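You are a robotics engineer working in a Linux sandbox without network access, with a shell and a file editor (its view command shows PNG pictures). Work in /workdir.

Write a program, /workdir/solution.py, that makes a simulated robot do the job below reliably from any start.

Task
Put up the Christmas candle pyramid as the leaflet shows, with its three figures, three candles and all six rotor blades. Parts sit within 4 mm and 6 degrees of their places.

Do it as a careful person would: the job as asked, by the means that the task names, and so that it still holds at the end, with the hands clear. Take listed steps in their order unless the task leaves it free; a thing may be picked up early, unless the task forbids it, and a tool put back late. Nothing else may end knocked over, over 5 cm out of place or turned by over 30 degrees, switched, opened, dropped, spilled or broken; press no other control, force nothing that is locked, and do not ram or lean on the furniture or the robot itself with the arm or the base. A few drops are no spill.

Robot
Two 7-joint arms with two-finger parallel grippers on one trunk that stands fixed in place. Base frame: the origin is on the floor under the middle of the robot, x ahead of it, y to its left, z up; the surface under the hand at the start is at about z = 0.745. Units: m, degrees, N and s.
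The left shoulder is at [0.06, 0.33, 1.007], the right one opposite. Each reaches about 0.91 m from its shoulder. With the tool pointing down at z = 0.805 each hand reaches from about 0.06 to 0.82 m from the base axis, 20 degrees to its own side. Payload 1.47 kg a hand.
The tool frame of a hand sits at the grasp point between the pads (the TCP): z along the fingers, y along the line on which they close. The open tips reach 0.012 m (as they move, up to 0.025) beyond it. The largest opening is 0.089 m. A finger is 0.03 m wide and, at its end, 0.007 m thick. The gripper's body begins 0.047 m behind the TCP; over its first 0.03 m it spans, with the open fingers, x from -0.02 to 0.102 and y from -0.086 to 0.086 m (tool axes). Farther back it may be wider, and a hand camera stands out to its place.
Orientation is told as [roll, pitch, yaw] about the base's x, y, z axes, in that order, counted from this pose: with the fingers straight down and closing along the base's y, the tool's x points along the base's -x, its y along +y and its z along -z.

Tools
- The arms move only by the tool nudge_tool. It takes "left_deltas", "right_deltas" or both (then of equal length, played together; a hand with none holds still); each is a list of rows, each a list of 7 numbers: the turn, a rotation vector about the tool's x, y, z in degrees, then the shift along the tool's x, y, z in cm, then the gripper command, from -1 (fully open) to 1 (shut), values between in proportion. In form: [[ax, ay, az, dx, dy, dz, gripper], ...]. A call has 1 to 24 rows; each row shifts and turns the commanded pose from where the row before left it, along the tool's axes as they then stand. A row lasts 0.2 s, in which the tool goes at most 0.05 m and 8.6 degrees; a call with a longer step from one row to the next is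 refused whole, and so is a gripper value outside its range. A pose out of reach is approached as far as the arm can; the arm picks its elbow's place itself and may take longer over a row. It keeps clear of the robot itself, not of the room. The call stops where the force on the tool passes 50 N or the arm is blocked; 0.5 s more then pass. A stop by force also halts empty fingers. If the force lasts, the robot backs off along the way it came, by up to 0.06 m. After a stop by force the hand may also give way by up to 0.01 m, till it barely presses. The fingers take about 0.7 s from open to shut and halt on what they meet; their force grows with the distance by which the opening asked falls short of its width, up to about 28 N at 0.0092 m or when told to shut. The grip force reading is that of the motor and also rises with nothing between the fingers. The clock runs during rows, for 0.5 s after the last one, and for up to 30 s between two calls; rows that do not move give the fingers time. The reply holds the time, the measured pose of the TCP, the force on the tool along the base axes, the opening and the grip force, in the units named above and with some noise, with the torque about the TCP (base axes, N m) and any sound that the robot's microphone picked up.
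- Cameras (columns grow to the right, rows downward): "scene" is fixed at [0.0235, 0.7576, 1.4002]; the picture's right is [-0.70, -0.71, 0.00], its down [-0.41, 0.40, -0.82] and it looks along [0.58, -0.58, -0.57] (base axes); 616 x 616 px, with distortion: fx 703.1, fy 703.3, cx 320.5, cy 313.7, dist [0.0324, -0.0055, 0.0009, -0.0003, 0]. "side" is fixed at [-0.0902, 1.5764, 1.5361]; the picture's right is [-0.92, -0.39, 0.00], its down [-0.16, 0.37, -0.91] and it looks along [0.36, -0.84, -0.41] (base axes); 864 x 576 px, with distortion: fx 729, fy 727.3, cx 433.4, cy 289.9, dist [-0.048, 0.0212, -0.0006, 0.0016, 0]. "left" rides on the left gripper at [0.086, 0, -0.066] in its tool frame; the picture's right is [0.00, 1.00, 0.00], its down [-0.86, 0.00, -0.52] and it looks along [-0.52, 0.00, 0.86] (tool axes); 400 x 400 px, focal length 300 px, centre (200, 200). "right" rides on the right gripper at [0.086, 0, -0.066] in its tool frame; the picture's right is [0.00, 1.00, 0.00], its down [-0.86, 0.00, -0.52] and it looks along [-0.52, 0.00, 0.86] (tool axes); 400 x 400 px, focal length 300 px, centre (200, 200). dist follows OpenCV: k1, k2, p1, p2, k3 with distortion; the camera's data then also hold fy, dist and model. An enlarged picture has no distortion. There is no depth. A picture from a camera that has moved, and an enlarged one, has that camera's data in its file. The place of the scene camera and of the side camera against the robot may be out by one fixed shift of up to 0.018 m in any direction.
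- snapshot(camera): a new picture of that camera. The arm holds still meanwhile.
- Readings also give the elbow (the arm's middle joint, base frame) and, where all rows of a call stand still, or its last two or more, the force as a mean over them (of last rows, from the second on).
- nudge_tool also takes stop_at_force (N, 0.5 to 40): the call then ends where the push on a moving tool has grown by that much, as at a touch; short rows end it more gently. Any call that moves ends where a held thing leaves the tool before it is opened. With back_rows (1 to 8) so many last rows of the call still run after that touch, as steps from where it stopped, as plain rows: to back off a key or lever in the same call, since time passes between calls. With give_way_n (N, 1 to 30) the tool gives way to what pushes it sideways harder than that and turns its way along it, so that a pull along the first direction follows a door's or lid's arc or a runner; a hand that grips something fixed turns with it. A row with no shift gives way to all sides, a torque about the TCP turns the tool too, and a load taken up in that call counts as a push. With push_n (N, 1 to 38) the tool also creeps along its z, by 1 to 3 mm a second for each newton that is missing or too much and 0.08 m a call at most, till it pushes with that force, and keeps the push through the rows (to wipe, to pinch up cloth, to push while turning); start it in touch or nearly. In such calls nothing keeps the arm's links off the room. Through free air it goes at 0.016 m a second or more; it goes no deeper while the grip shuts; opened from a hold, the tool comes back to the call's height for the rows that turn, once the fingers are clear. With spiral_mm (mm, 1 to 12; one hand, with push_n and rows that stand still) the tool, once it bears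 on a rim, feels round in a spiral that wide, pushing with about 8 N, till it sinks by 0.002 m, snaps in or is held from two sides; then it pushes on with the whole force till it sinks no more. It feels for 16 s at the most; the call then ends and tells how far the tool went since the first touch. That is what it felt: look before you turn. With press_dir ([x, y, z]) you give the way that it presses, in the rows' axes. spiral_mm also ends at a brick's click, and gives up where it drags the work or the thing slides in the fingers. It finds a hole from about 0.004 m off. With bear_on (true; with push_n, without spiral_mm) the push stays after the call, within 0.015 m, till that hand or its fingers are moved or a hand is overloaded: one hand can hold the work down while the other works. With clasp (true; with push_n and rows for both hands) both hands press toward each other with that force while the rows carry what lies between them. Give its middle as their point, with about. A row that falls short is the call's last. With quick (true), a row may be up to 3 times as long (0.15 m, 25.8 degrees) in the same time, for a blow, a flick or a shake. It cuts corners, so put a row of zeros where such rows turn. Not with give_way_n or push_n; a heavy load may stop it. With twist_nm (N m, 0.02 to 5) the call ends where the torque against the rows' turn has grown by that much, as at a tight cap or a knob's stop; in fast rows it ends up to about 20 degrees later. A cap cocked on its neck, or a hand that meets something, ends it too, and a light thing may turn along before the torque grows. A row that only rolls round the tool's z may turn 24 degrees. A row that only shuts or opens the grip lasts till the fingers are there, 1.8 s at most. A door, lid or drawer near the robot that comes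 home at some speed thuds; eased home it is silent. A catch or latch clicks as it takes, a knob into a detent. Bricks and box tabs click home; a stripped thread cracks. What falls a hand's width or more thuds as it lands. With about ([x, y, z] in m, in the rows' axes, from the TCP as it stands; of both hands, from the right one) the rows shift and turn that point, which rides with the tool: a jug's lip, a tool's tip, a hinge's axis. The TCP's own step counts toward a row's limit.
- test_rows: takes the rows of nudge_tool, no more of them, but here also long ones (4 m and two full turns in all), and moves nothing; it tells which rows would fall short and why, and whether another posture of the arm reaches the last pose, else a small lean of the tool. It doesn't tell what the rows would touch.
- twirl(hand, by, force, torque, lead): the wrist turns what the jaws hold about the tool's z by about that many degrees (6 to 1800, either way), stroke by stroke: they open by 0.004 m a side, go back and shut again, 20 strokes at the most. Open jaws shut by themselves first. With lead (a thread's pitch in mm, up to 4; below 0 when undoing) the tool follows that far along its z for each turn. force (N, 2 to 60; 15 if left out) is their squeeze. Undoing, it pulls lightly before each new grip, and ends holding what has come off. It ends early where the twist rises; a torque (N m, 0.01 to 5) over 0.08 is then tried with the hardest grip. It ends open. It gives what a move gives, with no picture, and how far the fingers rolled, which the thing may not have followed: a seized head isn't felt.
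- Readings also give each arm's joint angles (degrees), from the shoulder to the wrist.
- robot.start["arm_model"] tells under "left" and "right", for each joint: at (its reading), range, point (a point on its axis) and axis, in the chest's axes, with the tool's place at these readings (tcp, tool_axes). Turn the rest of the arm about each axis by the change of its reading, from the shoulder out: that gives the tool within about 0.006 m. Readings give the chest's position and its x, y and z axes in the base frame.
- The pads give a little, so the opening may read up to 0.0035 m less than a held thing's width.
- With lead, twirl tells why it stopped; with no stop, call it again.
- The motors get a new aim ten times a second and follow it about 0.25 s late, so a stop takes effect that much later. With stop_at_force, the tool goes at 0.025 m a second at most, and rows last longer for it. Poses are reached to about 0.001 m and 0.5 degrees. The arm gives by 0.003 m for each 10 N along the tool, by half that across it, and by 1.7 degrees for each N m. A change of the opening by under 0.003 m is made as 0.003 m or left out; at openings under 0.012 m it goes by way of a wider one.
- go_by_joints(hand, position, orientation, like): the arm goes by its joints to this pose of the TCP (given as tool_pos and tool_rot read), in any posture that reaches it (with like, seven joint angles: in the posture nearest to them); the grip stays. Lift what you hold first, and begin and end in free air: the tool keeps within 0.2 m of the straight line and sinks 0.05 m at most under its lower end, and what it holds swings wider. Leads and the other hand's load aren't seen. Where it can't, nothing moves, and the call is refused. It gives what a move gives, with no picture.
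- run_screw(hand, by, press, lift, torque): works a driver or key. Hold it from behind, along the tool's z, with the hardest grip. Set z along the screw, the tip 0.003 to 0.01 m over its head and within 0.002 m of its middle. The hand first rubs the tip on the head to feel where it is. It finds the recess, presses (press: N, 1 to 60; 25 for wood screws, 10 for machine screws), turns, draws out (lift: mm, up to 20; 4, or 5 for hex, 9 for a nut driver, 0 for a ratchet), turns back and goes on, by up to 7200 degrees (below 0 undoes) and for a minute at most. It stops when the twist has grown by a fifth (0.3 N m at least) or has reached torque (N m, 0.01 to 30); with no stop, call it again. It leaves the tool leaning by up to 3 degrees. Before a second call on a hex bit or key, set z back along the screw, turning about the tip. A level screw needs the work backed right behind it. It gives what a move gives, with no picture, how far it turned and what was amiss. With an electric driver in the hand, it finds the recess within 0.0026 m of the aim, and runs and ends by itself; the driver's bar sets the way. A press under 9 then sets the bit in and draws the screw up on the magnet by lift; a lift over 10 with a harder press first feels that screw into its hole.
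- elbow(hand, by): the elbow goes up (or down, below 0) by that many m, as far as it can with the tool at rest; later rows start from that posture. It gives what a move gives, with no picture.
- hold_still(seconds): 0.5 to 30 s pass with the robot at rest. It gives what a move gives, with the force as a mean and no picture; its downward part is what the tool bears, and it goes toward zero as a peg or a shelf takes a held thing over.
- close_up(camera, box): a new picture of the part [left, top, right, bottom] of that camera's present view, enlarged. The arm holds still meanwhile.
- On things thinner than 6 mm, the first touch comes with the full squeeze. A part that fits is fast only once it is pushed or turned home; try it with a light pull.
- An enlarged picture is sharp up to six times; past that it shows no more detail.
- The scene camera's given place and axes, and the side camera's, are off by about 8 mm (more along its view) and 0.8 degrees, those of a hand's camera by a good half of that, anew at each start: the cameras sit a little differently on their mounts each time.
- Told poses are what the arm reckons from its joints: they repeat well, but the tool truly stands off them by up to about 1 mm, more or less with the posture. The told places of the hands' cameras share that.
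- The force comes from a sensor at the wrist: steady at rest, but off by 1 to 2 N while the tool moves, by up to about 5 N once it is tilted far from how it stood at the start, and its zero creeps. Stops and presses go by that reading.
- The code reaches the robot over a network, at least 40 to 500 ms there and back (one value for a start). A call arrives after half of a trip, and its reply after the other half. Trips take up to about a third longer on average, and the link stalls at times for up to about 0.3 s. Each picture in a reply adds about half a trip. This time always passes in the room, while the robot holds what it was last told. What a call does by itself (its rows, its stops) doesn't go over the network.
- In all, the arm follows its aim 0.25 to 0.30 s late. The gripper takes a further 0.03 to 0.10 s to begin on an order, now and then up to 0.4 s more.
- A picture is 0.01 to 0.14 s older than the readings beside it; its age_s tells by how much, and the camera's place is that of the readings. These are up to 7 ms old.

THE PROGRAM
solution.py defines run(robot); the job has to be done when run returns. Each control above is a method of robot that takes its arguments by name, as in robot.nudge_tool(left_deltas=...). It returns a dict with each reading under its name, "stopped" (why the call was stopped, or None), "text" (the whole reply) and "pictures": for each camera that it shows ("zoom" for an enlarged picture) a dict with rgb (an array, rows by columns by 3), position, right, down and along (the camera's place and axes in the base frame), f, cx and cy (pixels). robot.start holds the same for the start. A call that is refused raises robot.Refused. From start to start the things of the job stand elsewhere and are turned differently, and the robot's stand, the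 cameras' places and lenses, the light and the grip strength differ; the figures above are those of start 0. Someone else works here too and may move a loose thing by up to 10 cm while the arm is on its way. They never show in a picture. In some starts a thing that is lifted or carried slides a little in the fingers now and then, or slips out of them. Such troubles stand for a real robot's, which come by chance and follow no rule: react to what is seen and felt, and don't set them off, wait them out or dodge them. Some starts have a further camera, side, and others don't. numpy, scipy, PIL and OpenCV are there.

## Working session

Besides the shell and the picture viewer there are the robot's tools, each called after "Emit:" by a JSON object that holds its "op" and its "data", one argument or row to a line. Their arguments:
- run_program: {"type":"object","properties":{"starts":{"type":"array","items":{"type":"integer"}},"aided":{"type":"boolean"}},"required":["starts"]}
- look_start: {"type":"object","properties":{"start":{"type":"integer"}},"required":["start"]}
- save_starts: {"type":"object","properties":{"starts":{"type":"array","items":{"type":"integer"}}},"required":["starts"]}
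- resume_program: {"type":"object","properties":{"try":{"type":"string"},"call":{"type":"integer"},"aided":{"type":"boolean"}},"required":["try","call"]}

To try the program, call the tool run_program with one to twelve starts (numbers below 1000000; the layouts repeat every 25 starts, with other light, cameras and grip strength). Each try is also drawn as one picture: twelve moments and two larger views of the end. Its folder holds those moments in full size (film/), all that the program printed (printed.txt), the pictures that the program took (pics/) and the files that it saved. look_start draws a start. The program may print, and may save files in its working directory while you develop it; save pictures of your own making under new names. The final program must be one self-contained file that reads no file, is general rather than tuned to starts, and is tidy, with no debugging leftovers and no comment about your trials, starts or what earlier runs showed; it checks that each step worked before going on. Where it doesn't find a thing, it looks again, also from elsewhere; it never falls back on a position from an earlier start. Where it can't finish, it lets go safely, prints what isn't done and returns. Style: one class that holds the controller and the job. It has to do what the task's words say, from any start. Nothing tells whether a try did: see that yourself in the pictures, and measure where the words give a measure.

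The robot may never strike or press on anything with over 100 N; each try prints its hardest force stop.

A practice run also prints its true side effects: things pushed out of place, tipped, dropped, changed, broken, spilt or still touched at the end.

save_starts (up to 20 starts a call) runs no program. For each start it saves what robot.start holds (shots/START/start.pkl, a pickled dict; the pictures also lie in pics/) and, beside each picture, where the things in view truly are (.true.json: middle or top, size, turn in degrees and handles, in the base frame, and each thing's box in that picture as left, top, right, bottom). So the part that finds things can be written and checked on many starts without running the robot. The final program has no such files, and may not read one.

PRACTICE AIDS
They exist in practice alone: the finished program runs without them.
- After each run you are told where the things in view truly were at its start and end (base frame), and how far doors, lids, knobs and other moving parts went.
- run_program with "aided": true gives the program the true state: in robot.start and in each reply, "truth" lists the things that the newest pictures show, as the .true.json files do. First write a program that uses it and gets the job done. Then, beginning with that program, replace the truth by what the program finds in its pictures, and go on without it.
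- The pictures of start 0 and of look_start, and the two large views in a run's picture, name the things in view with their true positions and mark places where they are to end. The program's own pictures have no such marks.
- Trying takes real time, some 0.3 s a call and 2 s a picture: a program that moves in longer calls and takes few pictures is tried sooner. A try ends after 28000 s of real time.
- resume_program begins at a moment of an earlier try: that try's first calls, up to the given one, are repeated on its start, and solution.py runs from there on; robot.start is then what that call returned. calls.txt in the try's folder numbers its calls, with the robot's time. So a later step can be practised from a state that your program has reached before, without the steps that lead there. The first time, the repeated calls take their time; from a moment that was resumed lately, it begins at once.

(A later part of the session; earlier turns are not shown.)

View /workdir/tmp/a.png

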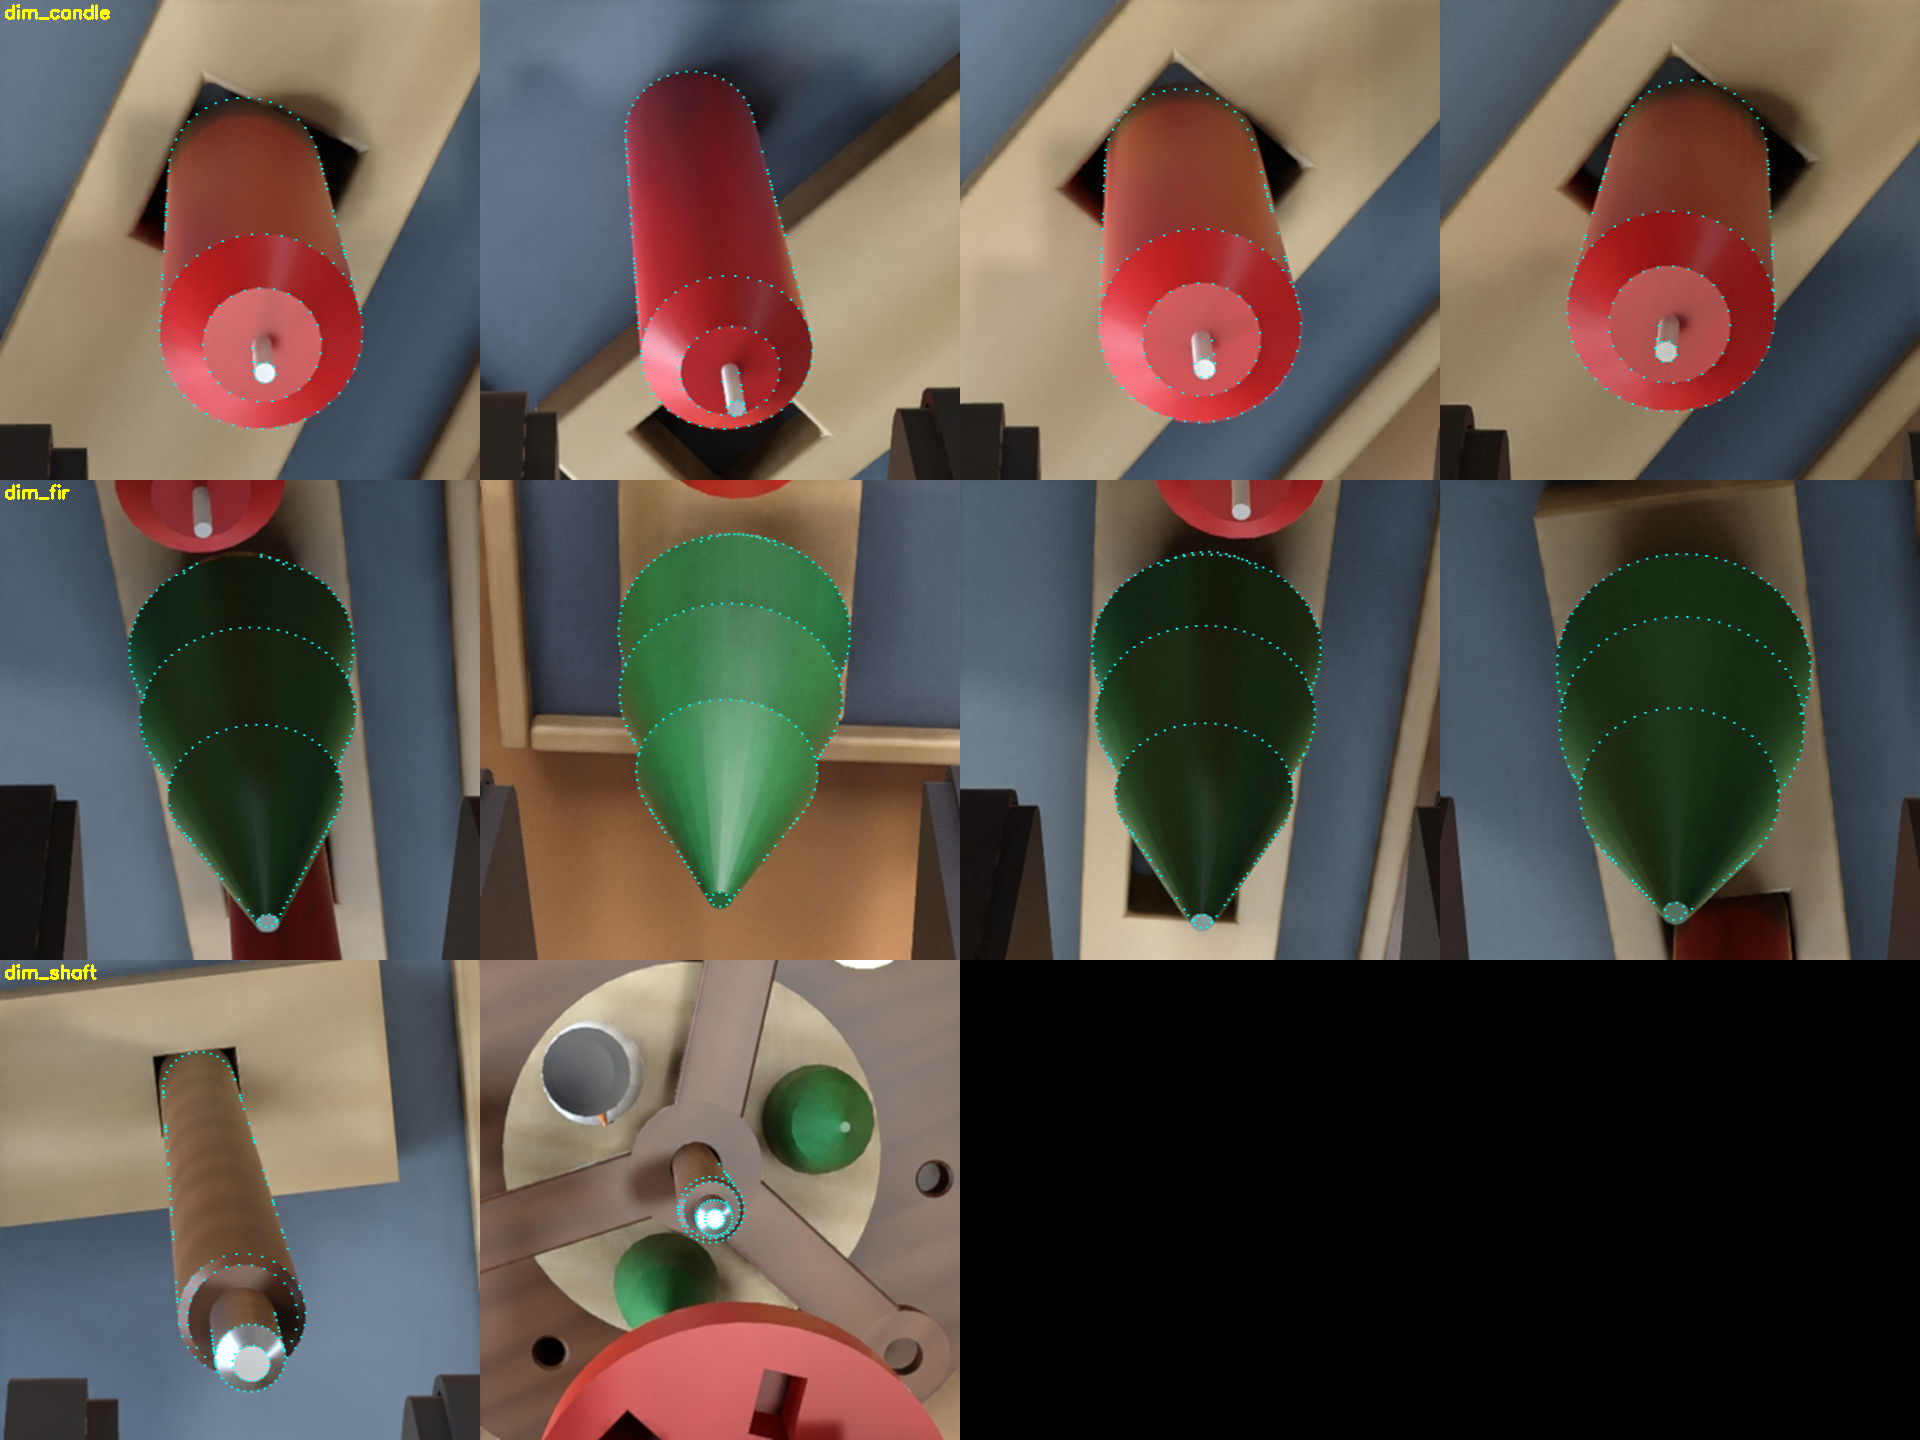

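```bash
cd /workdir && ls -la src tmp | head -80 && wc -l src/*.py && cat src/a_geo.py
```

```text
src:
total 88
drwxr-xr-x 2 agent agent  4096 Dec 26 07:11 .
drwxr-xr-x 8 agent agent  4096 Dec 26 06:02 ..
-rw-r--r-- 1 agent agent 14841 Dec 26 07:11 a_geo.py
-rw-r--r-- 1 agent agent  4223 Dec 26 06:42 b_parts.py
-rw-r--r-- 1 agent agent  7770 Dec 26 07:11 c_arm.py
-rw-r--r-- 1 agent agent 13954 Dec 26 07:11 d_find.py
-rw-r--r-- 1 agent agent  3388 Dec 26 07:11 d_grip.py
-rw-r--r-- 1 agent agent 27413 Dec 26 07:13 e_job.py

tmp:
total 38468
drwxr-xr-x 2 agent agent    4096 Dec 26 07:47 .
drwxr-xr-x 8 agent agent    4096 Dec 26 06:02 ..
-rw-r--r-- 1 agent agent 2549313 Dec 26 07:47 a.png
-rw-r--r-- 1 agent agent   14569 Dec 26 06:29 a_geo_old.py
-rw-r--r-- 1 agent agent 1766005 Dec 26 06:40 b.png
-rw-r--r-- 1 agent agent    2285 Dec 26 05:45 base.py
-rw-r--r-- 1 agent agent     771 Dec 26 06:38 c5.py
-rw-r--r-- 1 agent agent    1499 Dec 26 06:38 c6.py
-rw-r--r-- 1 agent agent     918 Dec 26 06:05 cal1.pkl
-rw-r--r-- 1 agent agent    1345 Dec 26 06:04 cal1.py
-rw-r--r-- 1 agent agent    5378 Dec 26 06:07 cal2.py
-rw-r--r-- 1 agent agent    1649 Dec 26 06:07 cal3.py
-rw-r--r-- 1 agent agent    1078 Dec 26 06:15 cal4.py
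-rw-r--r-- 1 agent agent    1530 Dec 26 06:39 cal5.py
-rw-r--r-- 1 agent agent    1064 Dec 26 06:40 cal6.py
-rw-r--r-- 1 agent agent     978 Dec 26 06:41 cal7.py
-rw-r--r-- 1 agent agent    1836 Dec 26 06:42 col.py
-rw-r--r-- 1 agent agent    1069 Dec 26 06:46 d1.py
-rw-r--r-- 1 agent agent    1298 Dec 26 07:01 d2.py
-rw-r--r-- 1 agent agent     450 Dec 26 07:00 d3.py
-rw-r--r-- 1 agent agent 2608797 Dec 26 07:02 det25.png
-rw-r--r-- 1 agent agent 2747911 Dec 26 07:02 det26.png
-rw-r--r-- 1 agent agent 2670090 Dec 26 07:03 det27.png
-rw-r--r-- 1 agent agent 2528788 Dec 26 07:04 det30.png
-rw-r--r-- 1 agent agent 2554285 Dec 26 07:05 det31.png
-rw-r--r-- 1 agent agent 2707982 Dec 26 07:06 det33.png
-rw-r--r-- 1 agent agent 2696771 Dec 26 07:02 det36.png
-rw-r--r-- 1 agent agent 2313805 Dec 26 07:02 det38.png
-rw-r--r-- 1 agent agent 2558108 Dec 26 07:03 det40.png
-rw-r--r-- 1 agent agent 2567423 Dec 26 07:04 det43.png
-rw-r--r-- 1 agent agent 2582858 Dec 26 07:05 det46.png
-rw-r--r-- 1 agent agent 2546664 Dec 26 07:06 det48.png
-rw-r--r-- 1 agent agent    5243 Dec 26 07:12 dev.py
-rw-r--r-- 1 agent agent     487 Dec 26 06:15 dim_blade.pkl
-rw-r--r-- 1 agent agent 1115854 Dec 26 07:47 dim_blade.png
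-rw-r--r-- 1 agent agent  973576 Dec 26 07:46 dim_candle.png
-rw-r--r-- 1 agent agent     715 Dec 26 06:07 dim_fir.pkl
-rw-r--r-- 1 agent agent 1067421 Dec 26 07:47 dim_fir.png
-rw-r--r-- 1 agent agent     417 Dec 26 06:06 dim_hub.pkl
-rw-r--r-- 1 agent agent     171 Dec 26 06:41 dim_leaf.pkl
-rw-r--r-- 1 agent agent     313 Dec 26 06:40 dim_ltray.pkl
-rw-r--r-- 1 agent agent     879 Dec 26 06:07 dim_pillar.pkl
-rw-r--r-- 1 agent agent     624 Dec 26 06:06 dim_plinth.pkl
-rw-r--r-- 1 agent agent     481 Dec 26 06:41 dim_rtray.pkl
-rw-r--r-- 1 agent agent     360 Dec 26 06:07 dim_shaft.pkl
-rw-r--r-- 1 agent agent  504980 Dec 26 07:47 dim_shaft.png
-rw-r--r-- 1 agent agent    1015 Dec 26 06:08 dim_snow.pkl
-rw-r--r-- 1 agent agent     394 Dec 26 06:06 dim_turntable.pkl
-rw-r--r-- 1 agent agent     232 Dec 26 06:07 dim_yoke.pkl
-rw-r--r-- 1 agent agent    2725 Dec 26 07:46 dims.py
-rw-r--r-- 1 agent agent    1306 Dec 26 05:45 e1.py
-rw-r--r-- 1 agent agent     795 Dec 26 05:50 e2.py
-rw-r--r-- 1 agent agent    2232 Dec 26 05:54 e3.py
-rw-r--r-- 1 agent agent    2916 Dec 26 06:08 e4.py
-rw-r--r-- 1 agent agent    1080 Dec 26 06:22 e5.py
-rw-r--r-- 1 agent agent    1156 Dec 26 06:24 e6.py
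-rw-r--r-- 1 agent agent     961 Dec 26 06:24 h1.py
-rw-r--r-- 1 agent agent    2761 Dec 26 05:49 kin.py
-rw-r--r-- 1 agent agent    3988 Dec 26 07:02 known25.pkl
-rw-r--r-- 1 agent agent    3988 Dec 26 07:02 known26.pkl
-rw-r--r-- 1 agent agent    3988 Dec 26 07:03 known27.pkl
-rw-r--r-- 1 agent agent    3988 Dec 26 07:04 known30.pkl
-rw-r--r-- 1 agent agent    3988 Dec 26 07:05 known31.pkl
-rw-r--r-- 1 agent agent    3988 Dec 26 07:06 known33.pkl
-rw-r--r-- 1 agent agent    3988 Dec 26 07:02 known36.pkl
-rw-r--r-- 1 agent agent    3988 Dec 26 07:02 known38.pkl
-rw-r--r-- 1 agent agent    3988 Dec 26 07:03 known40.pkl
  315 src/a_geo.py
   58 src/b_parts.py
  147 src/c_arm.py
  235 src/d_find.py
   66 src/d_grip.py
  499 src/e_job.py
 1320 total
"""Puts up the candle pyramid in the leaflet's order, guided by the two hand cameras."""
from itertools import product
from types import SimpleNamespace as Record

import cv2
import numpy as np
from scipy.spatial.transform import Rotation

MM = 1e-3
UP = np.array([0.0, 0.0, 1.0])
TABLE = 0.745
HANDS = ("left", "right")


# ---------------------------------------------------------------- poses (4 x 4 matrices)

def shift(x=0.0, y=0.0, z=0.0):
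    pose = np.eye(4)
    pose[:3, 3] = x, y, z
    return pose


def turn(axis, degrees):
    pose = np.eye(4)
    pose[:3, :3] = Rotation.from_rotvec(np.radians(degrees) * np.eye(3)["xyz".index(axis)]).as_matrix()
    return pose


def screw(step):
    """The pose made of a shift (first three numbers) and a rotation vector (last three)."""
    pose = shift(*step[:3])
    pose[:3, :3] = Rotation.from_rotvec(step[3:]).as_matrix()
    return pose


def inverse(pose):
    return np.linalg.inv(pose)


def apply(pose, points):
    return points @ np.swapaxes(pose[..., :3, :3], -1, -2) + (
        pose[:3, 3] if pose.ndim == 2 else pose[..., None, :3, 3])


def norm(vectors):
    return np.linalg.norm(vectors, axis=-1)


def unit(vectors):
    return vectors / np.maximum(norm(vectors), 1e-12)[..., None]


def angle_between(a, b):
    return np.degrees(np.arccos(np.clip(np.sum(unit(a) * unit(b), -1), -1, 1)))


def heading(vector):
    return np.degrees(np.arctan2(vector[..., 1], vector[..., 0]))


def polar(radius, degrees):
    return radius * np.array([np.cos(np.radians(degrees)), np.sin(np.radians(degrees)), 0.0])


# ---------------------------------------------------------------- solids (given in mm)

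def distance_field(outline):
    """Signed distance to a plane polygon, as a function of two coordinate arrays."""
    cell = max(0.06 * MM, np.ptp(outline, axis=0).max() / 700)
    low = outline.min(0) - 12 * MM
    size = np.ceil((outline.max(0) + 12 * MM - low) / cell).astype(int)
    inside = np.zeros(size[::-1], np.uint8)
    cv2.fillPoly(inside, [np.round((outline - low) / cell * 16).astype(np.int32)], 1, shift=4)
    field = cell * (cv2.distanceTransform(1 - inside, cv2.DIST_L2, 5)
                    - np.maximum(cv2.distanceTransform(inside, cv2.DIST_L2, 5) - 1, 0))

    def distance(a, b):
        i, j = (a - low[0]) / cell, (b - low[1]) / cell
        near_i, near_j = np.clip(i, 0, size[0] - 1), np.clip(j, 0, size[1] - 1)
        return (field[(near_j + 0.5).astype(int), (near_i + 0.5).astype(int)]
                + cell * np.maximum(np.abs(i - near_i), np.abs(j - near_j)))
    return distance


def along(a, b, spacing):
    count = max(1, int(round(norm(b - a) / spacing)))
    return a + (b - a) * ((np.arange(count) + 0.5) / count)[:, None]


def edge_rows(points, tangent, face_a, face_b):
    """Edge samples: place, direction and the two faces' normals (zero for a sharp edge)."""
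    rows = np.stack(np.broadcast_arrays(points, tangent, face_a, face_b), -2).reshape(-1, 4, 3).copy()
    rows[angle_between(rows[:, 2], rows[:, 3]) > 32, 2:] = 0
    return rows


def lathe(profile, colour, pose=np.eye(4), spacing=MM):
    """A turned solid; its profile of (radius, height) runs from the axis round the outside back to it."""
    profile = np.array(profile, float) * MM
    field = distance_field(np.vstack([profile, profile[::-1] * [-1, 1]]))
    ways = unit(np.diff(profile, axis=0))
    normals = ways[:, ::-1] * [1, -1]

    def sweep(flat, angles):
        flat = np.reshape(flat, (-1, 1, 2))
        return np.stack(np.broadcast_arrays(flat[..., 0] * np.cos(angles), flat[..., 0] * np.sin(angles),
                                            flat[..., 1]), -1)

    def ring(radius, gap):
        return np.linspace(0, 2 * np.pi, max(8, int(2 * np.pi * radius / gap)), endpoint=False)

    edges, skin, meridians = [], [], np.radians(np.arange(0, 360, 6.0))
    for i, (a, b) in enumerate(zip(profile, profile[1:])):
        if i:
            angles = ring(a[0], spacing)
            edges.append(edge_rows(sweep(a, angles), sweep([1, 0], angles + np.pi / 2),
                                   sweep(normals[i - 1], angles), sweep(normals[i], angles)))
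        if abs(normals[i, 0]) > 0.1:
            edges.append(edge_rows(sweep(along(a, b, spacing), meridians), sweep(ways[i], meridians),
                                   sweep(normals[i], meridians - np.radians(3)),
                                   sweep(normals[i], meridians + np.radians(3))))
        skin += [sweep(p, ring(p[0], 2 * spacing))[0] for p in np.vstack([a, along(a, b, 2 * spacing)])]
    return solid(edges, skin, lambda p: field(np.hypot(p[..., 0], p[..., 1]), p[..., 2]), colour, pose)


def prism(outline, low, high, colour, pose=np.eye(4), spacing=MM):
    """A counter-clockwise outline, drawn out along z."""
    field = distance_field(np.array(outline, float) * MM)
    corners = np.pad(np.array(outline, float) * MM, ((0, 0), (0, 1)))
    low, high = low * MM, high * MM
    ways = unit(np.roll(corners, -1, 0) - corners)
    normals = np.cross(ways, UP)
    edges, skin = [], []
    for i, (a, b) in enumerate(zip(corners, np.roll(corners, -1, 0))):
        for z, face in ((low, -UP), (high, UP)):
            edges.append(edge_rows(along(a, b, spacing) + z * UP, ways[i], normals[i], face))
        edges.append(edge_rows(along(a + low * UP, a + high * UP, spacing), UP, normals[i - 1], normals[i]))
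        skin += [np.vstack([a, along(a, b, 2 * spacing)]) + z * UP
                 for z in np.linspace(low, high, 2 + int((high - low) / (2.5 * spacing)))]
    x, y = np.meshgrid(*[np.arange(a, b, 2 * spacing) for a, b in zip(corners.min(0)[:2], corners.max(0))])
    x, y = x[field(x, y) < 0], y[field(x, y) < 0]
    skin += [np.stack([x, y, np.full_like(x, z)], -1) for z in (low, high)]

    def distance(p):
        flat, tall = field(p[..., 0], p[..., 1]), np.maximum(low - p[..., 2], p[..., 2] - high)
        return np.hypot(np.maximum(flat, 0), np.maximum(tall, 0)) + np.minimum(np.maximum(flat, tall), 0)
    return solid(edges, skin, distance, colour, pose)


def solid(edges, skin, distance, colour, pose):
    edges, back = np.vstack(edges) @ pose[:3, :3].T, inverse(pose)
    edges[:, 0] += pose[:3, 3]
    return Record(edges=edges, skin=apply(pose, np.vstack(skin)), colour=colour,
                  distance=lambda p: distance(apply(back, p)))


def rounded(corners, radii):
    """An outline with its corners rounded off."""
    corners, outline = np.array(corners, float), []
    for a, b, c, radius in zip(np.roll(corners, 1, 0), corners, np.roll(corners, -1, 0), radii):
        back, on = unit(a - b), unit(c - b)
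        half = np.radians(angle_between(back, on)) / 2
        middle = b + unit(back + on) * radius / np.sin(half)
        first = heading(b + back * radius / np.tan(half) - middle)
        outline += [middle + polar(radius, first + step)[:2]
                    for step in np.linspace(0, 180 - 2 * np.degrees(half), 6)] if radius else [b]
    return outline


def box(x0, x1, y0, y1):
    return [(x0, y0), (x1, y0), (x1, y1), (x0, y1)]


def body(solids, holes=()):
    """Solids joined into one rigid body, less its holes."""
    def distance(p):
        depth = np.min([s.distance(p) for s in solids], 0)
        return np.max([depth] + [-h.distance(p) for h in holes], 0)

    edges = np.vstack([s.edges for s in (*solids, *holes)])
    skin = np.vstack([s.skin for s in solids])
    colours = np.concatenate([[s.colour] * len(s.skin) for s in solids])
    bare = np.abs(distance(skin)) < 0.3 * MM
    middle = (skin.min(0) + skin.max(0)) / 2
    return Record(edges=edges[np.abs(distance(edges[:, 0])) < 0.3 * MM], skin=skin[bare], colours=colours[bare],
                  distance=distance, middle=middle, half=skin.max(0) - middle, radius=norm(skin - middle).max())


def thinned(points, cell):
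    return points[np.unique(np.round(points / cell), axis=0, return_index=True)[1]]


# ---------------------------------------------------------------- pictures

def project(view, points):
    local = apply(inverse(view.pose), points)
    return view.f * local[..., :2] / np.maximum(local[..., 2:], 1e-3) + view.centre


def sample(image, pixels):
    """Interpolated image values at an array of (column, row)."""
    flat = pixels.reshape(-1, 2).astype(np.float32)
    grid = np.resize(flat, (-(-len(flat) // 1024), 1024, 2))
    values = cv2.remap(image, grid, None, cv2.INTER_LINEAR, borderMode=cv2.BORDER_REPLICATE)
    return values.reshape(-1, *image.shape[2:])[:len(flat)].reshape(pixels.shape[:-1] + image.shape[2:])


def framed(view, pixels, margin=2):
    return np.all((pixels > margin) & (pixels < np.array(view.rgb.shape[1::-1]) - 1 - margin), -1)


def hidden(points, eye, bodies):
    """Which points the (shape, pose) bodies hide from the eye."""
    covered = np.zeros(len(points), bool)
    for shape, pose in bodies:
        start, end = apply(inverse(pose), points), apply(inverse(pose), eye)
        way = unit(end - start)
        nearest = np.sum((shape.middle - start) * way, 1)
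        chord = np.sqrt(np.maximum(shape.radius ** 2 - norm(start + nearest[:, None] * way - shape.middle) ** 2, 0))
        gone, last = np.maximum(nearest - chord, 0.8 * MM), np.minimum(nearest + chord, norm(end - start))
        live = np.flatnonzero(~covered & (gone < last))
        while len(live):
            depth = shape.distance(start[live] + gone[live, None] * way[live])
            covered[live] = depth < -0.1 * MM
            gone[live] += np.maximum(depth, 0.8 * MM)
            live = live[~covered[live] & (gone[live] < last[live])]
    return covered


def visible_edges(view, shape, pose, others, most):
    """Points and directions of the edges of a body that the view should show."""
    eye = view.pose[:3, 3]
    sight = apply(inverse(pose), eye) - shape.edges[:, 0]
    edges = shape.edges[np.sum(shape.edges[:, 2] * sight, 1) * np.sum(shape.edges[:, 3] * sight, 1) <= 0]
    points, ways = apply(pose, edges[:, 0]), edges[:, 1] @ pose[:3, :3].T
    # Edges that run away from the camera are foreshortened, and thinned out to match.
    luck = np.random.default_rng(0).random(len(points))
    keep = np.flatnonzero(framed(view, project(view, points))
                          & (luck < 1.2 * norm(np.cross(ways, unit(eye - points)))))
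    keep = keep[np.linspace(0, len(keep) - 1, min(len(keep), most)).astype(int)]
    keep = keep[~hidden(points[keep], eye, [(shape, pose), *view.hand, *others])]
    return points[keep], ways[keep]


def edge_strength(view, pixels, normals, reach):
    """How clearly an edge runs through each pixel offset along each normal (0 to 1)."""
    offsets = np.arange(-reach - 1, reach + 1.01, 0.5)
    lines = pixels[:, None] + offsets[:, None] * normals[:, None]
    aside = (normals[:, ::-1] * [1.5, -1.5])[:, None]
    left, middle, right = (sample(view.tone, lines + k * aside) for k in (-1, 0, 1))
    across = norm((left + middle + right)[:, 4:] - (left + middle + right)[:, :-4]) / 3
    strength = np.maximum(across - norm(left - right)[:, 2:-2], 0)
    around = cv2.dilate(across, np.ones((1, 5), np.uint8))
    clear = strength ** 2 / (strength ** 2 + 0.05 ** 2)
    return clear * (across / np.maximum(around, 1e-6)) ** 12 * framed(view, lines[:, 2:-2], 0)


def fit(sights, pose, spread, frame=None, others=(), search=True):
    """Moves a rigid group until its edges lie on those in the pictures.

    sights lists (view, shape, the shape's pose in the group). spread tells how far the group may be
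    off, along and about the axes of frame (mm, degrees). Returns the pose and the share of its edges
    that the pictures confirm.
    """
    if frame is None and sights:
        frame = shift(*apply(pose @ sights[0][2], sights[0][1].middle))
    scale = np.r_[np.multiply(spread[:3], MM), np.radians(spread[3:])]
    start, total, support, count = pose, np.zeros(6), 0.0, 0
    for stage, widths in enumerate(((2.5, 1.8, 1.3), (1.8, 1.3, 1.0, 0.8), (1.0, 0.8, 0.8))):
        slopes, tables = [], []
        for view, shape, offset in sights:
            points, ways = visible_edges(view, shape, pose @ offset, others, 500)
            if len(points):
                pixels = project(view, points)
                normals = unit(project(view, points + 1e-4 * ways) - pixels)[:, ::-1] * [1, -1]
                moved = [apply(frame @ screw(step) @ inverse(frame), points) for step in np.diag(scale) / 100]
                slopes.append(np.stack([np.sum((project(view, p) - pixels) * normals, 1) for p in moved], 1) * 100)
                tables.append((view, pixels, normals))
        count = sum(map(len, slopes))
        if count < 25:
            return start, 0.0
        slope = np.vstack(slopes)
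        reach = int(np.clip(2 * np.percentile(norm(slope), 80), 6, 90)) if search and not stage else 6
        table = np.vstack([edge_strength(*entry, reach) for entry in tables])
        offsets = np.arange(-reach, reach + 0.01, 0.5)
        step = best_guess(table, slope, reach) if search and not stage else np.zeros(6)
        for width in np.repeat(widths, 2):
            pull = table * np.exp(-0.5 * ((offsets - (slope @ step)[:, None]) / width) ** 2)
            mass = pull.sum(1)
            weighted = slope.T * (mass / (mass + 0.5) / (12 * width ** 2))
            step = np.linalg.solve(weighted @ slope + np.eye(6),
                                   weighted @ (pull @ offsets / np.maximum(mass, 1e-9)) - total)
        total += step
        pose = frame @ screw(step * scale) @ inverse(frame) @ pose
        support = (table * (np.abs(offsets - (slope @ step)[:, None]) < 1.1)).max(1).mean()
    return pose, support * min(1.0, count / 80)


def best_guess(table, slope, reach):
    """A random search, coarse to fine, for the step that puts most edges on strong ones."""
    luck = np.random.default_rng(0)
    some = np.linspace(0, len(table) - 1, min(len(table), 220)).astype(int)
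    table, slope = table[some], slope[some]
    best, scatter = np.zeros((1, 6)), 1.0
    axes, gains = np.linalg.svd(slope / np.sqrt(len(slope)), full_matrices=False)[:0:-1]
    for width in np.geomspace(max(reach / 9, 1.5), 1.2, 5):
        size = 2 * int(width * 1.5) + 1
        smooth = cv2.GaussianBlur(cv2.dilate(table, np.ones((1, size), np.uint8)), (0, 0), width * 1.4, sigmaY=0.01)
        smooth = np.pad(smooth, ((0, 0), (1, 1)))
        noise = luck.normal(size=(4000, 6)) * (scatter if len(best) == 1 else np.minimum(0.6, 1.2 * width / (gains + 1e-9)))
        steps = np.vstack([best, best[luck.integers(len(best), size=len(noise))] + noise @ axes])
        columns = np.clip(2 * (steps @ slope.T + reach) + 1.5, 0, smooth.shape[1] - 1).astype(int)
        score = smooth[np.arange(len(smooth)), columns].mean(1) - 0.006 * np.sum(steps ** 2, 1)
        best = steps[np.argsort(-score)[:25]]
    return best[0]
```

```bash
cd /workdir && cat src/b_parts.py src/c_arm.py
```

```text
# ---------------------------------------------------------------- the kit (mm; z is up as each part ends)

def turned(outline, colour, pose=np.eye(4), spacing=MM):
    """A turned solid from the (radius, height) corners of its outside."""
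    return lathe([(0, outline[0][1]), *outline, (0, outline[-1][1])], colour, pose, spacing)


def around(radius, height, count, first=0):
    return [turn("z", first + 360 * i / count) @ shift(radius * MM, 0, height * MM) for i in range(count)]


def tray(racks):
    rims = [(-135, -131, -130, 130), (131, 135, -130, 130), (-135, 135, -130, -126), (-135, 135, 126, 130)]
    return body([prism(box(-134, 134, -129, 129), 0, 6, "blue", spacing=3 * MM),
                 *[prism(box(*rim), 5, 9.5, "pale", spacing=2 * MM) for rim in rims],
                 *[prism(box(*rack[:4]), 5, rack[4], "pale", spacing=2 * MM) for rack in racks]])


FIGURE_FOOT = turned([(2.2, 0), (3, 0.8), (3, 8), (9, 8.01), (9, 11)], "pale")
SHAPES = {
    "plinth": body(
        [turned([(94.9, 0), (94.9, 16)], "dark", spacing=2 * MM),
         turned([(11, 15), (11, 18), (4, 18.01), (4, 25.8), (2.8, 27)], "brass", spacing=0.6 * MM),
         *[turned([(15, 15), (15, 18), (9.6, 18.01), (9.6, 31), (8.4, 31), (7.3, 29.8), (7.3, 18)], "brass", place,
                  0.6 * MM) for place in around(77, 0, 3)]],
        [turned([(4.2, 4), (4.2, 15.1), (5.1, 16), (5.11, 17)], "", place, 0.6 * MM) for place in around(66, 0, 3, 60)]),
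    "turntable": body(
        [turned([(48, 0), (48, 11), (11, 11.01), (11, 34), (6.4, 34), (5.2, 32.8), (5.2, 14)], "pale")],
        [turned([(3.25, 2), (3.25, 10.2), (4.1, 11), (4.11, 12)], "", place, 0.5 * MM) for place in around(32, 0, 3)]),
    "fir": body([FIGURE_FOOT, turned([(3.6, 10), (3.6, 15.8), (12.5, 15.81), (8.2, 28.5), (11.2, 28.51), (6.5, 41.2),
                                      (8.6, 41.21), (0.8, 60)], "green")]),
    "snowman": body([FIGURE_FOOT,
                     turned([(6, 10.8), (9.8, 13), (11.5, 16.3), (11.5, 25.3), (10, 28.8), (6.5, 31.3), (6.5, 34),
                             (8.7, 36.4), (8.7, 42.5), (7, 45.3), (5, 46.5)], "white"),
                     turned([(6.8, 31.2), (8, 32.5), (6.8, 33.9)], "red"),
                     turned([(9, 46.2), (9, 47.7), (5.7, 47.71), (6.2, 58)], "black")]),
    "candle": body([turned([(6.2, 0), (7, 0.8), (7, 49.5), (3.5, 52)], "red"), turned([(0.6, 51), (0.6, 55)], "white")]),
    "pillar": body([turned([(3.1, 0), (4, 0.9), (4, 10), (7, 10.01), (7, 23), (5, 25.8), (7, 29.5), (5.4, 33.5), (6.6, 51),
                            (7, 72), (5.4, 94), (7, 98), (5, 101.7), (7, 104.5), (7, 117), (4, 117.01), (4, 126.1),
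                            (3.1, 127)], "pale")]),
    "shaft": body([turned([(4, 0), (5, 1), (5, 112), (4, 113)], "dark"),
                   turned([(2.5, 112), (2.5, 121.8), (1.3, 123)], "steel", spacing=0.5 * MM)]),
    "yoke": body([turned([(15, 0), (15, 8)], "dark"), *[turned([(11, 0), (11, 8)], "dark", end) for end in around(66, 0, 3)],
                  *[prism(box(9, 61, -7.8, 7.8), 0, 8, "dark", arm) for arm in around(0, 0, 3)]],
                 [turned([(radius - 0.9, -1), (radius, 0), (radius, 8), (radius - 0.9, 9)], "", place, 0.6 * MM)
                  for radius, place in [(5.9, np.eye(4))] + [(4.5, end) for end in around(66, 0, 3)]]),
    "hub": body([turned([(28, 0), (28, 14), (6, 14.01), (4.9, 26), (7.9, 30), (7.9, 37), (2, 47)], "red")],
                [prism(box(-4.2, 4.2, -2.75, 2.75), -11.7, 0, "", slot, 0.5 * MM) for slot in around(18, 14, 6)]),
    "blade": body([prism(rounded([(24, -10.1), (96, -23.1), (96, 23.1), (24, 10.1)], [3, 12.2, 12.2, 3]), -1.05, 1.05,
                         "pale", shift(0, 0, 5.2 * MM) @ turn("x", 32)),
                   prism(box(-4.9, 29.8, -4.4, 4.4), 0, 10.3, "pale", spacing=0.5 * MM),
                   prism(box(-3.95, 3.95, -2.4, 2.4), -11, 0.5, "pale", spacing=0.5 * MM)]),
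    "frame tray": tray([(85, 115.5, -116, 116, 18)]),
    "blade tray": tray([(-117.6, -89.7, -120, 120, 15.5), (-49.6, 114.4, 96.2, 121.8, 20), (-49.6, 114.4, -26.3, -1.3, 20)]),
    "leaflet": body([prism(box(0, 2, -210.5, 210.5), 0, 313, "white", shift(0, 0, 3 * MM) @ turn("y", 29.5), 3 * MM)]),
}


# ---------------------------------------------------------------- arms and hands

TOOL_DOWN = np.diag([-1.0, 1.0, -1.0, 1.0])
WIDEST = 88.8 * MM
CAMERA = shift(0.086, 0, -0.066) @ turn("y", -31.1) @ turn("z", 90)
FINGER = body([prism(rounded(box(-14.66, 14.66, -38.3, -1), [2.83] * 4), 0.09, 2.5, "black"),
               prism(rounded(box(-16.08, 16.08, -39.73, 0), [0, 0, 3.68, 3.68]), 2, 7, "black"),
               prism(rounded(box(-8, 8, -50, -6.52), [0, 0, 7.9, 7.9]), 6, 14, "black")])
FINGER_POINTS = thinned(np.vstack([FINGER.edges[:, 0], thinned(FINGER.skin, 6 * MM)]), 3 * MM)
# Balls (x, y, z, radius in mm, tool axes) round the gripper's body, its rear box and its camera.
HAND_BALLS = MM * np.array(
    [(x, y, -54, 9) for x in (-14, 23) for y in range(-40, 41, 16)]
    + [(4, y, -72, 27) for y in (-25, 0, 25)] + [(2, y, -100, 35) for y in (-17, 17)]
    + [(0, y, -130, 38) for y in (-10, 10)] + [(0, 0, -165, 45), (0, 0, -205, 48), (0, 0, -250, 50)]
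    + [(-43, y, z, 17) for y in (-7, 7) for z in (-91, -108)]
    + [(92, 0, -81, 22), (70, 0, -100, 10), (52, 0, -112, 12)])


def tip_depth(gap):
    """How far the fingertips reach beyond the TCP at this opening."""
    return np.sqrt(0.055 ** 2 - (gap / 2 - 0.009) ** 2) - 0.0299


def finger_poses(gap):
    return [turn("z", side) @ shift(0, -gap / 2, tip_depth(gap)) @ turn("x", 90) for side in (0, 180)]


def hand_balls(gap):
    """Balls round the hand without its fingers."""
    root = np.array([0, gap / 2 + 0.011, tip_depth(gap) - 0.045, 0.011])
    knuckle = np.array([0, 0.049 + 0.43 * gap * (1.15 - 2.2 * gap), -0.044 - 3.0 * gap ** 2, 0.009])
    links = np.linspace(root, knuckle, 4)
    return np.vstack([HAND_BALLS, links, links * [1, -1, 1, 1]])


def whole_hand(gap):
    """Dots on the fingers, and balls with a margin round the rest of the hand."""
    return np.vstack([dots(apply(pose, FINGER_POINTS)) for pose in finger_poses(gap)] + [hand_balls(gap) + [0, 0, 0, 2 * MM]])


def leaning(azimuth, pitch):
    """The tool pointing down and, by pitch, toward azimuth, which is also the camera's side."""
    return turn("z", azimuth) @ turn("y", -pitch) @ turn("x", 180)


def arm_chain(start, hand):
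    model = start["arm_model"][hand]
    chest, tool = shift(*start["chest position"]), shift(*model["tcp"])
    chest[:3, :3], tool[:3, :3] = np.transpose(start["chest axes"]), np.transpose(model["tool_axes"])
    limits = np.radians(model["range"]) + np.radians([6, -6])
    limits[3] = np.radians([38, 165])
    return Record(rest=np.radians(model["at"]), low=limits[:, 0], high=limits[:, 1], tool=chest @ tool,
                  points=apply(chest, np.array(model["point"])), axes=unit(np.array(model["axis"])) @ chest[:3, :3].T)


def forward(arm, joints):
    """Tool poses, and the joints' places and axes, for rows of joint angles."""
    frame = np.tile(np.eye(4), (len(joints), 1, 1))
    places, axes = [], []
    for point, axis, angles in zip(arm.points, arm.axes, (joints - arm.rest).T[..., None, None]):
        places.append(frame[:, :3, :3] @ point + frame[:, :3, 3])
        axes.append(frame[:, :3, :3] @ axis)
        cross = np.cross(np.eye(3), axis)
        frame[:, :3, :3] = frame[:, :3, :3] @ (np.eye(3) + np.sin(angles) * cross + (1 - np.cos(angles)) * cross @ cross)
        frame[:, :3, 3] = places[-1] - frame[:, :3, :3] @ point
    return frame @ arm.tool, np.stack(places, 1), np.stack(axes, 1)


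def first_guess(arm, poses):
    """Elbow-up joint angles that point the arm at the poses and turn the hand their way."""
    joints = np.tile(np.radians([0, 15, 0, 105, 0, 50, 0]), (len(poses), 1))
    wrists = poses[:, :3, 3] - 0.25 * poses[:, :3, 2]
    joints[:, 0] = np.radians(heading(wrists - arm.points[0])) * arm.axes[0, 2]
    tools, _, axes = forward(arm, joints)
    change = np.swapaxes(tools[:, :3, :3], 1, 2) @ poses[:, :3, :3]
    twist = np.arctan2(change[:, 1, 0] - change[:, 0, 1], change[:, 0, 0] + change[:, 1, 1])
    joints[:, 6] = twist * np.sum(axes[:, 6] * tools[:, :3, 2], 1)
    return joints


def solve(arm, poses, seeds=None):
    """Joint angles for the poses, and how awkward each posture is (infinite where none is found)."""
    poses = np.reshape(poses, (-1, 4, 4))
    joints = first_guess(arm, poses) if seeds is None else np.array(np.broadcast_to(seeds, (len(poses), 7)))
    strain, freedom = np.full(len(poses), np.inf), np.array([1, 1, 0.35, 1, 1, 1, 1])
    live = np.flatnonzero(norm(poses[:, :3, 3] - 0.247 * poses[:, :3, 2] - arm.points[0]) < 0.72)
    for damping in np.geomspace(3e-3, 1e-5, 24):
        if not len(live):
            break
        tools, places, axes = forward(arm, joints[live])
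        twist = Rotation.from_matrix(poses[live, :3, :3] @ np.swapaxes(tools[:, :3, :3], 1, 2)).as_rotvec()
        error = np.hstack([poses[live, :3, 3] - tools[:, :3, 3], 0.25 * twist])
        slopes = np.dstack([np.cross(axes, tools[:, None, :3, 3] - places), 0.25 * axes]) * freedom[:, None]
        square = np.swapaxes(slopes, 1, 2) @ slopes
        there = norm(error) < 0.3 * MM
        room = np.minimum(joints[live] - arm.low, arm.high - joints[live])[there]
        strain[live[there]] = (np.sum(np.exp(-room / 0.15), 1) + 0.25 * np.sum(joints[live[there]][:, [2, 4]] ** 2, 1)
                               + 0.01 / np.sqrt(np.linalg.eigvalsh(square[there])[:, 0] + 1e-6))
        step = (slopes @ np.linalg.solve(square + damping * np.eye(6), error[..., None]))[~there, :, 0] * freedom
        live = live[~there]
        step *= 0.5 / np.maximum(np.abs(step).max(1, keepdims=True), 0.5)
        joints[live] = np.clip(joints[live] + step, arm.low, arm.high)
    return joints, strain


def link_balls(arm, joints):
    """Balls round the forearm and upper arm, for rows of joint angles."""
    _, places, axes = forward(arm, joints)
    shoulder, elbow, wrist = places[:, 0], places[:, 3], places[:, 4]
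    back = axes[:, 4] * np.sign(np.sum(axes[:, 4] * (elbow - wrist), 1))[:, None]
    middles = [wrist + back * gone for gone in np.linspace(0, 0.3, 6)]
    middles += [elbow + (shoulder - elbow) * share for share in (0, 0.25, 0.5)]
    return np.pad(np.stack(middles, 1), ((0, 0), (0, 0), (0, 1)), constant_values=0.065)


def carried(poses, balls):
    """Balls given in a frame, at each of that frame's poses."""
    middles = apply(poses, balls[:, :3])
    return np.concatenate([middles, np.broadcast_to(balls[:, 3:], middles.shape[:-1] + (1,))], -1)


def dots(points, radius=0.0):
    return np.pad(points, ((0, 0), (0, 1)), constant_values=radius)


def clearance(balls, things, horizon=0.03, table=True):
    """For each row of balls, the least gap to the table and to the things, up to horizon."""
    gaps = np.minimum(balls[..., 2] - balls[..., 3] - (TABLE if table else -np.inf), horizon)
    for thing in things:
        middle = apply(thing.pose, thing.shape.middle)
        near = norm(balls[..., :3] - middle) - balls[..., 3] - thing.shape.radius < gaps
        local = apply(inverse(thing.pose), balls[near][:, :3])
        rough = norm(np.maximum(np.abs(local - thing.shape.middle) - thing.shape.half, 0)) - balls[near][:, 3]
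        close = rough < gaps[near]
        rough[close] = thing.shape.distance(local[close]) - balls[near][close, 3]
        gaps[near] = np.minimum(gaps[near], rough)
    return gaps.min(-1)


def mount_error(sights):
    """The displacement of the fingers as a hand camera sees them, and how well it is confirmed."""
    error, _ = max((fit(sights, shift(0, 0, depth * MM), (3, 3, 5, 0.5, 0.5, 0.5), CAMERA)
                    for depth in (0, -6, 6, -12, 12)), key=lambda result: result[1])
    error, _ = fit(sights, error, (2, 2, 3, 0.7, 0.7, 0.7), CAMERA)
    return fit(sights, error, (2, 2, 3, 1, 1, 1), CAMERA, search=False)
```

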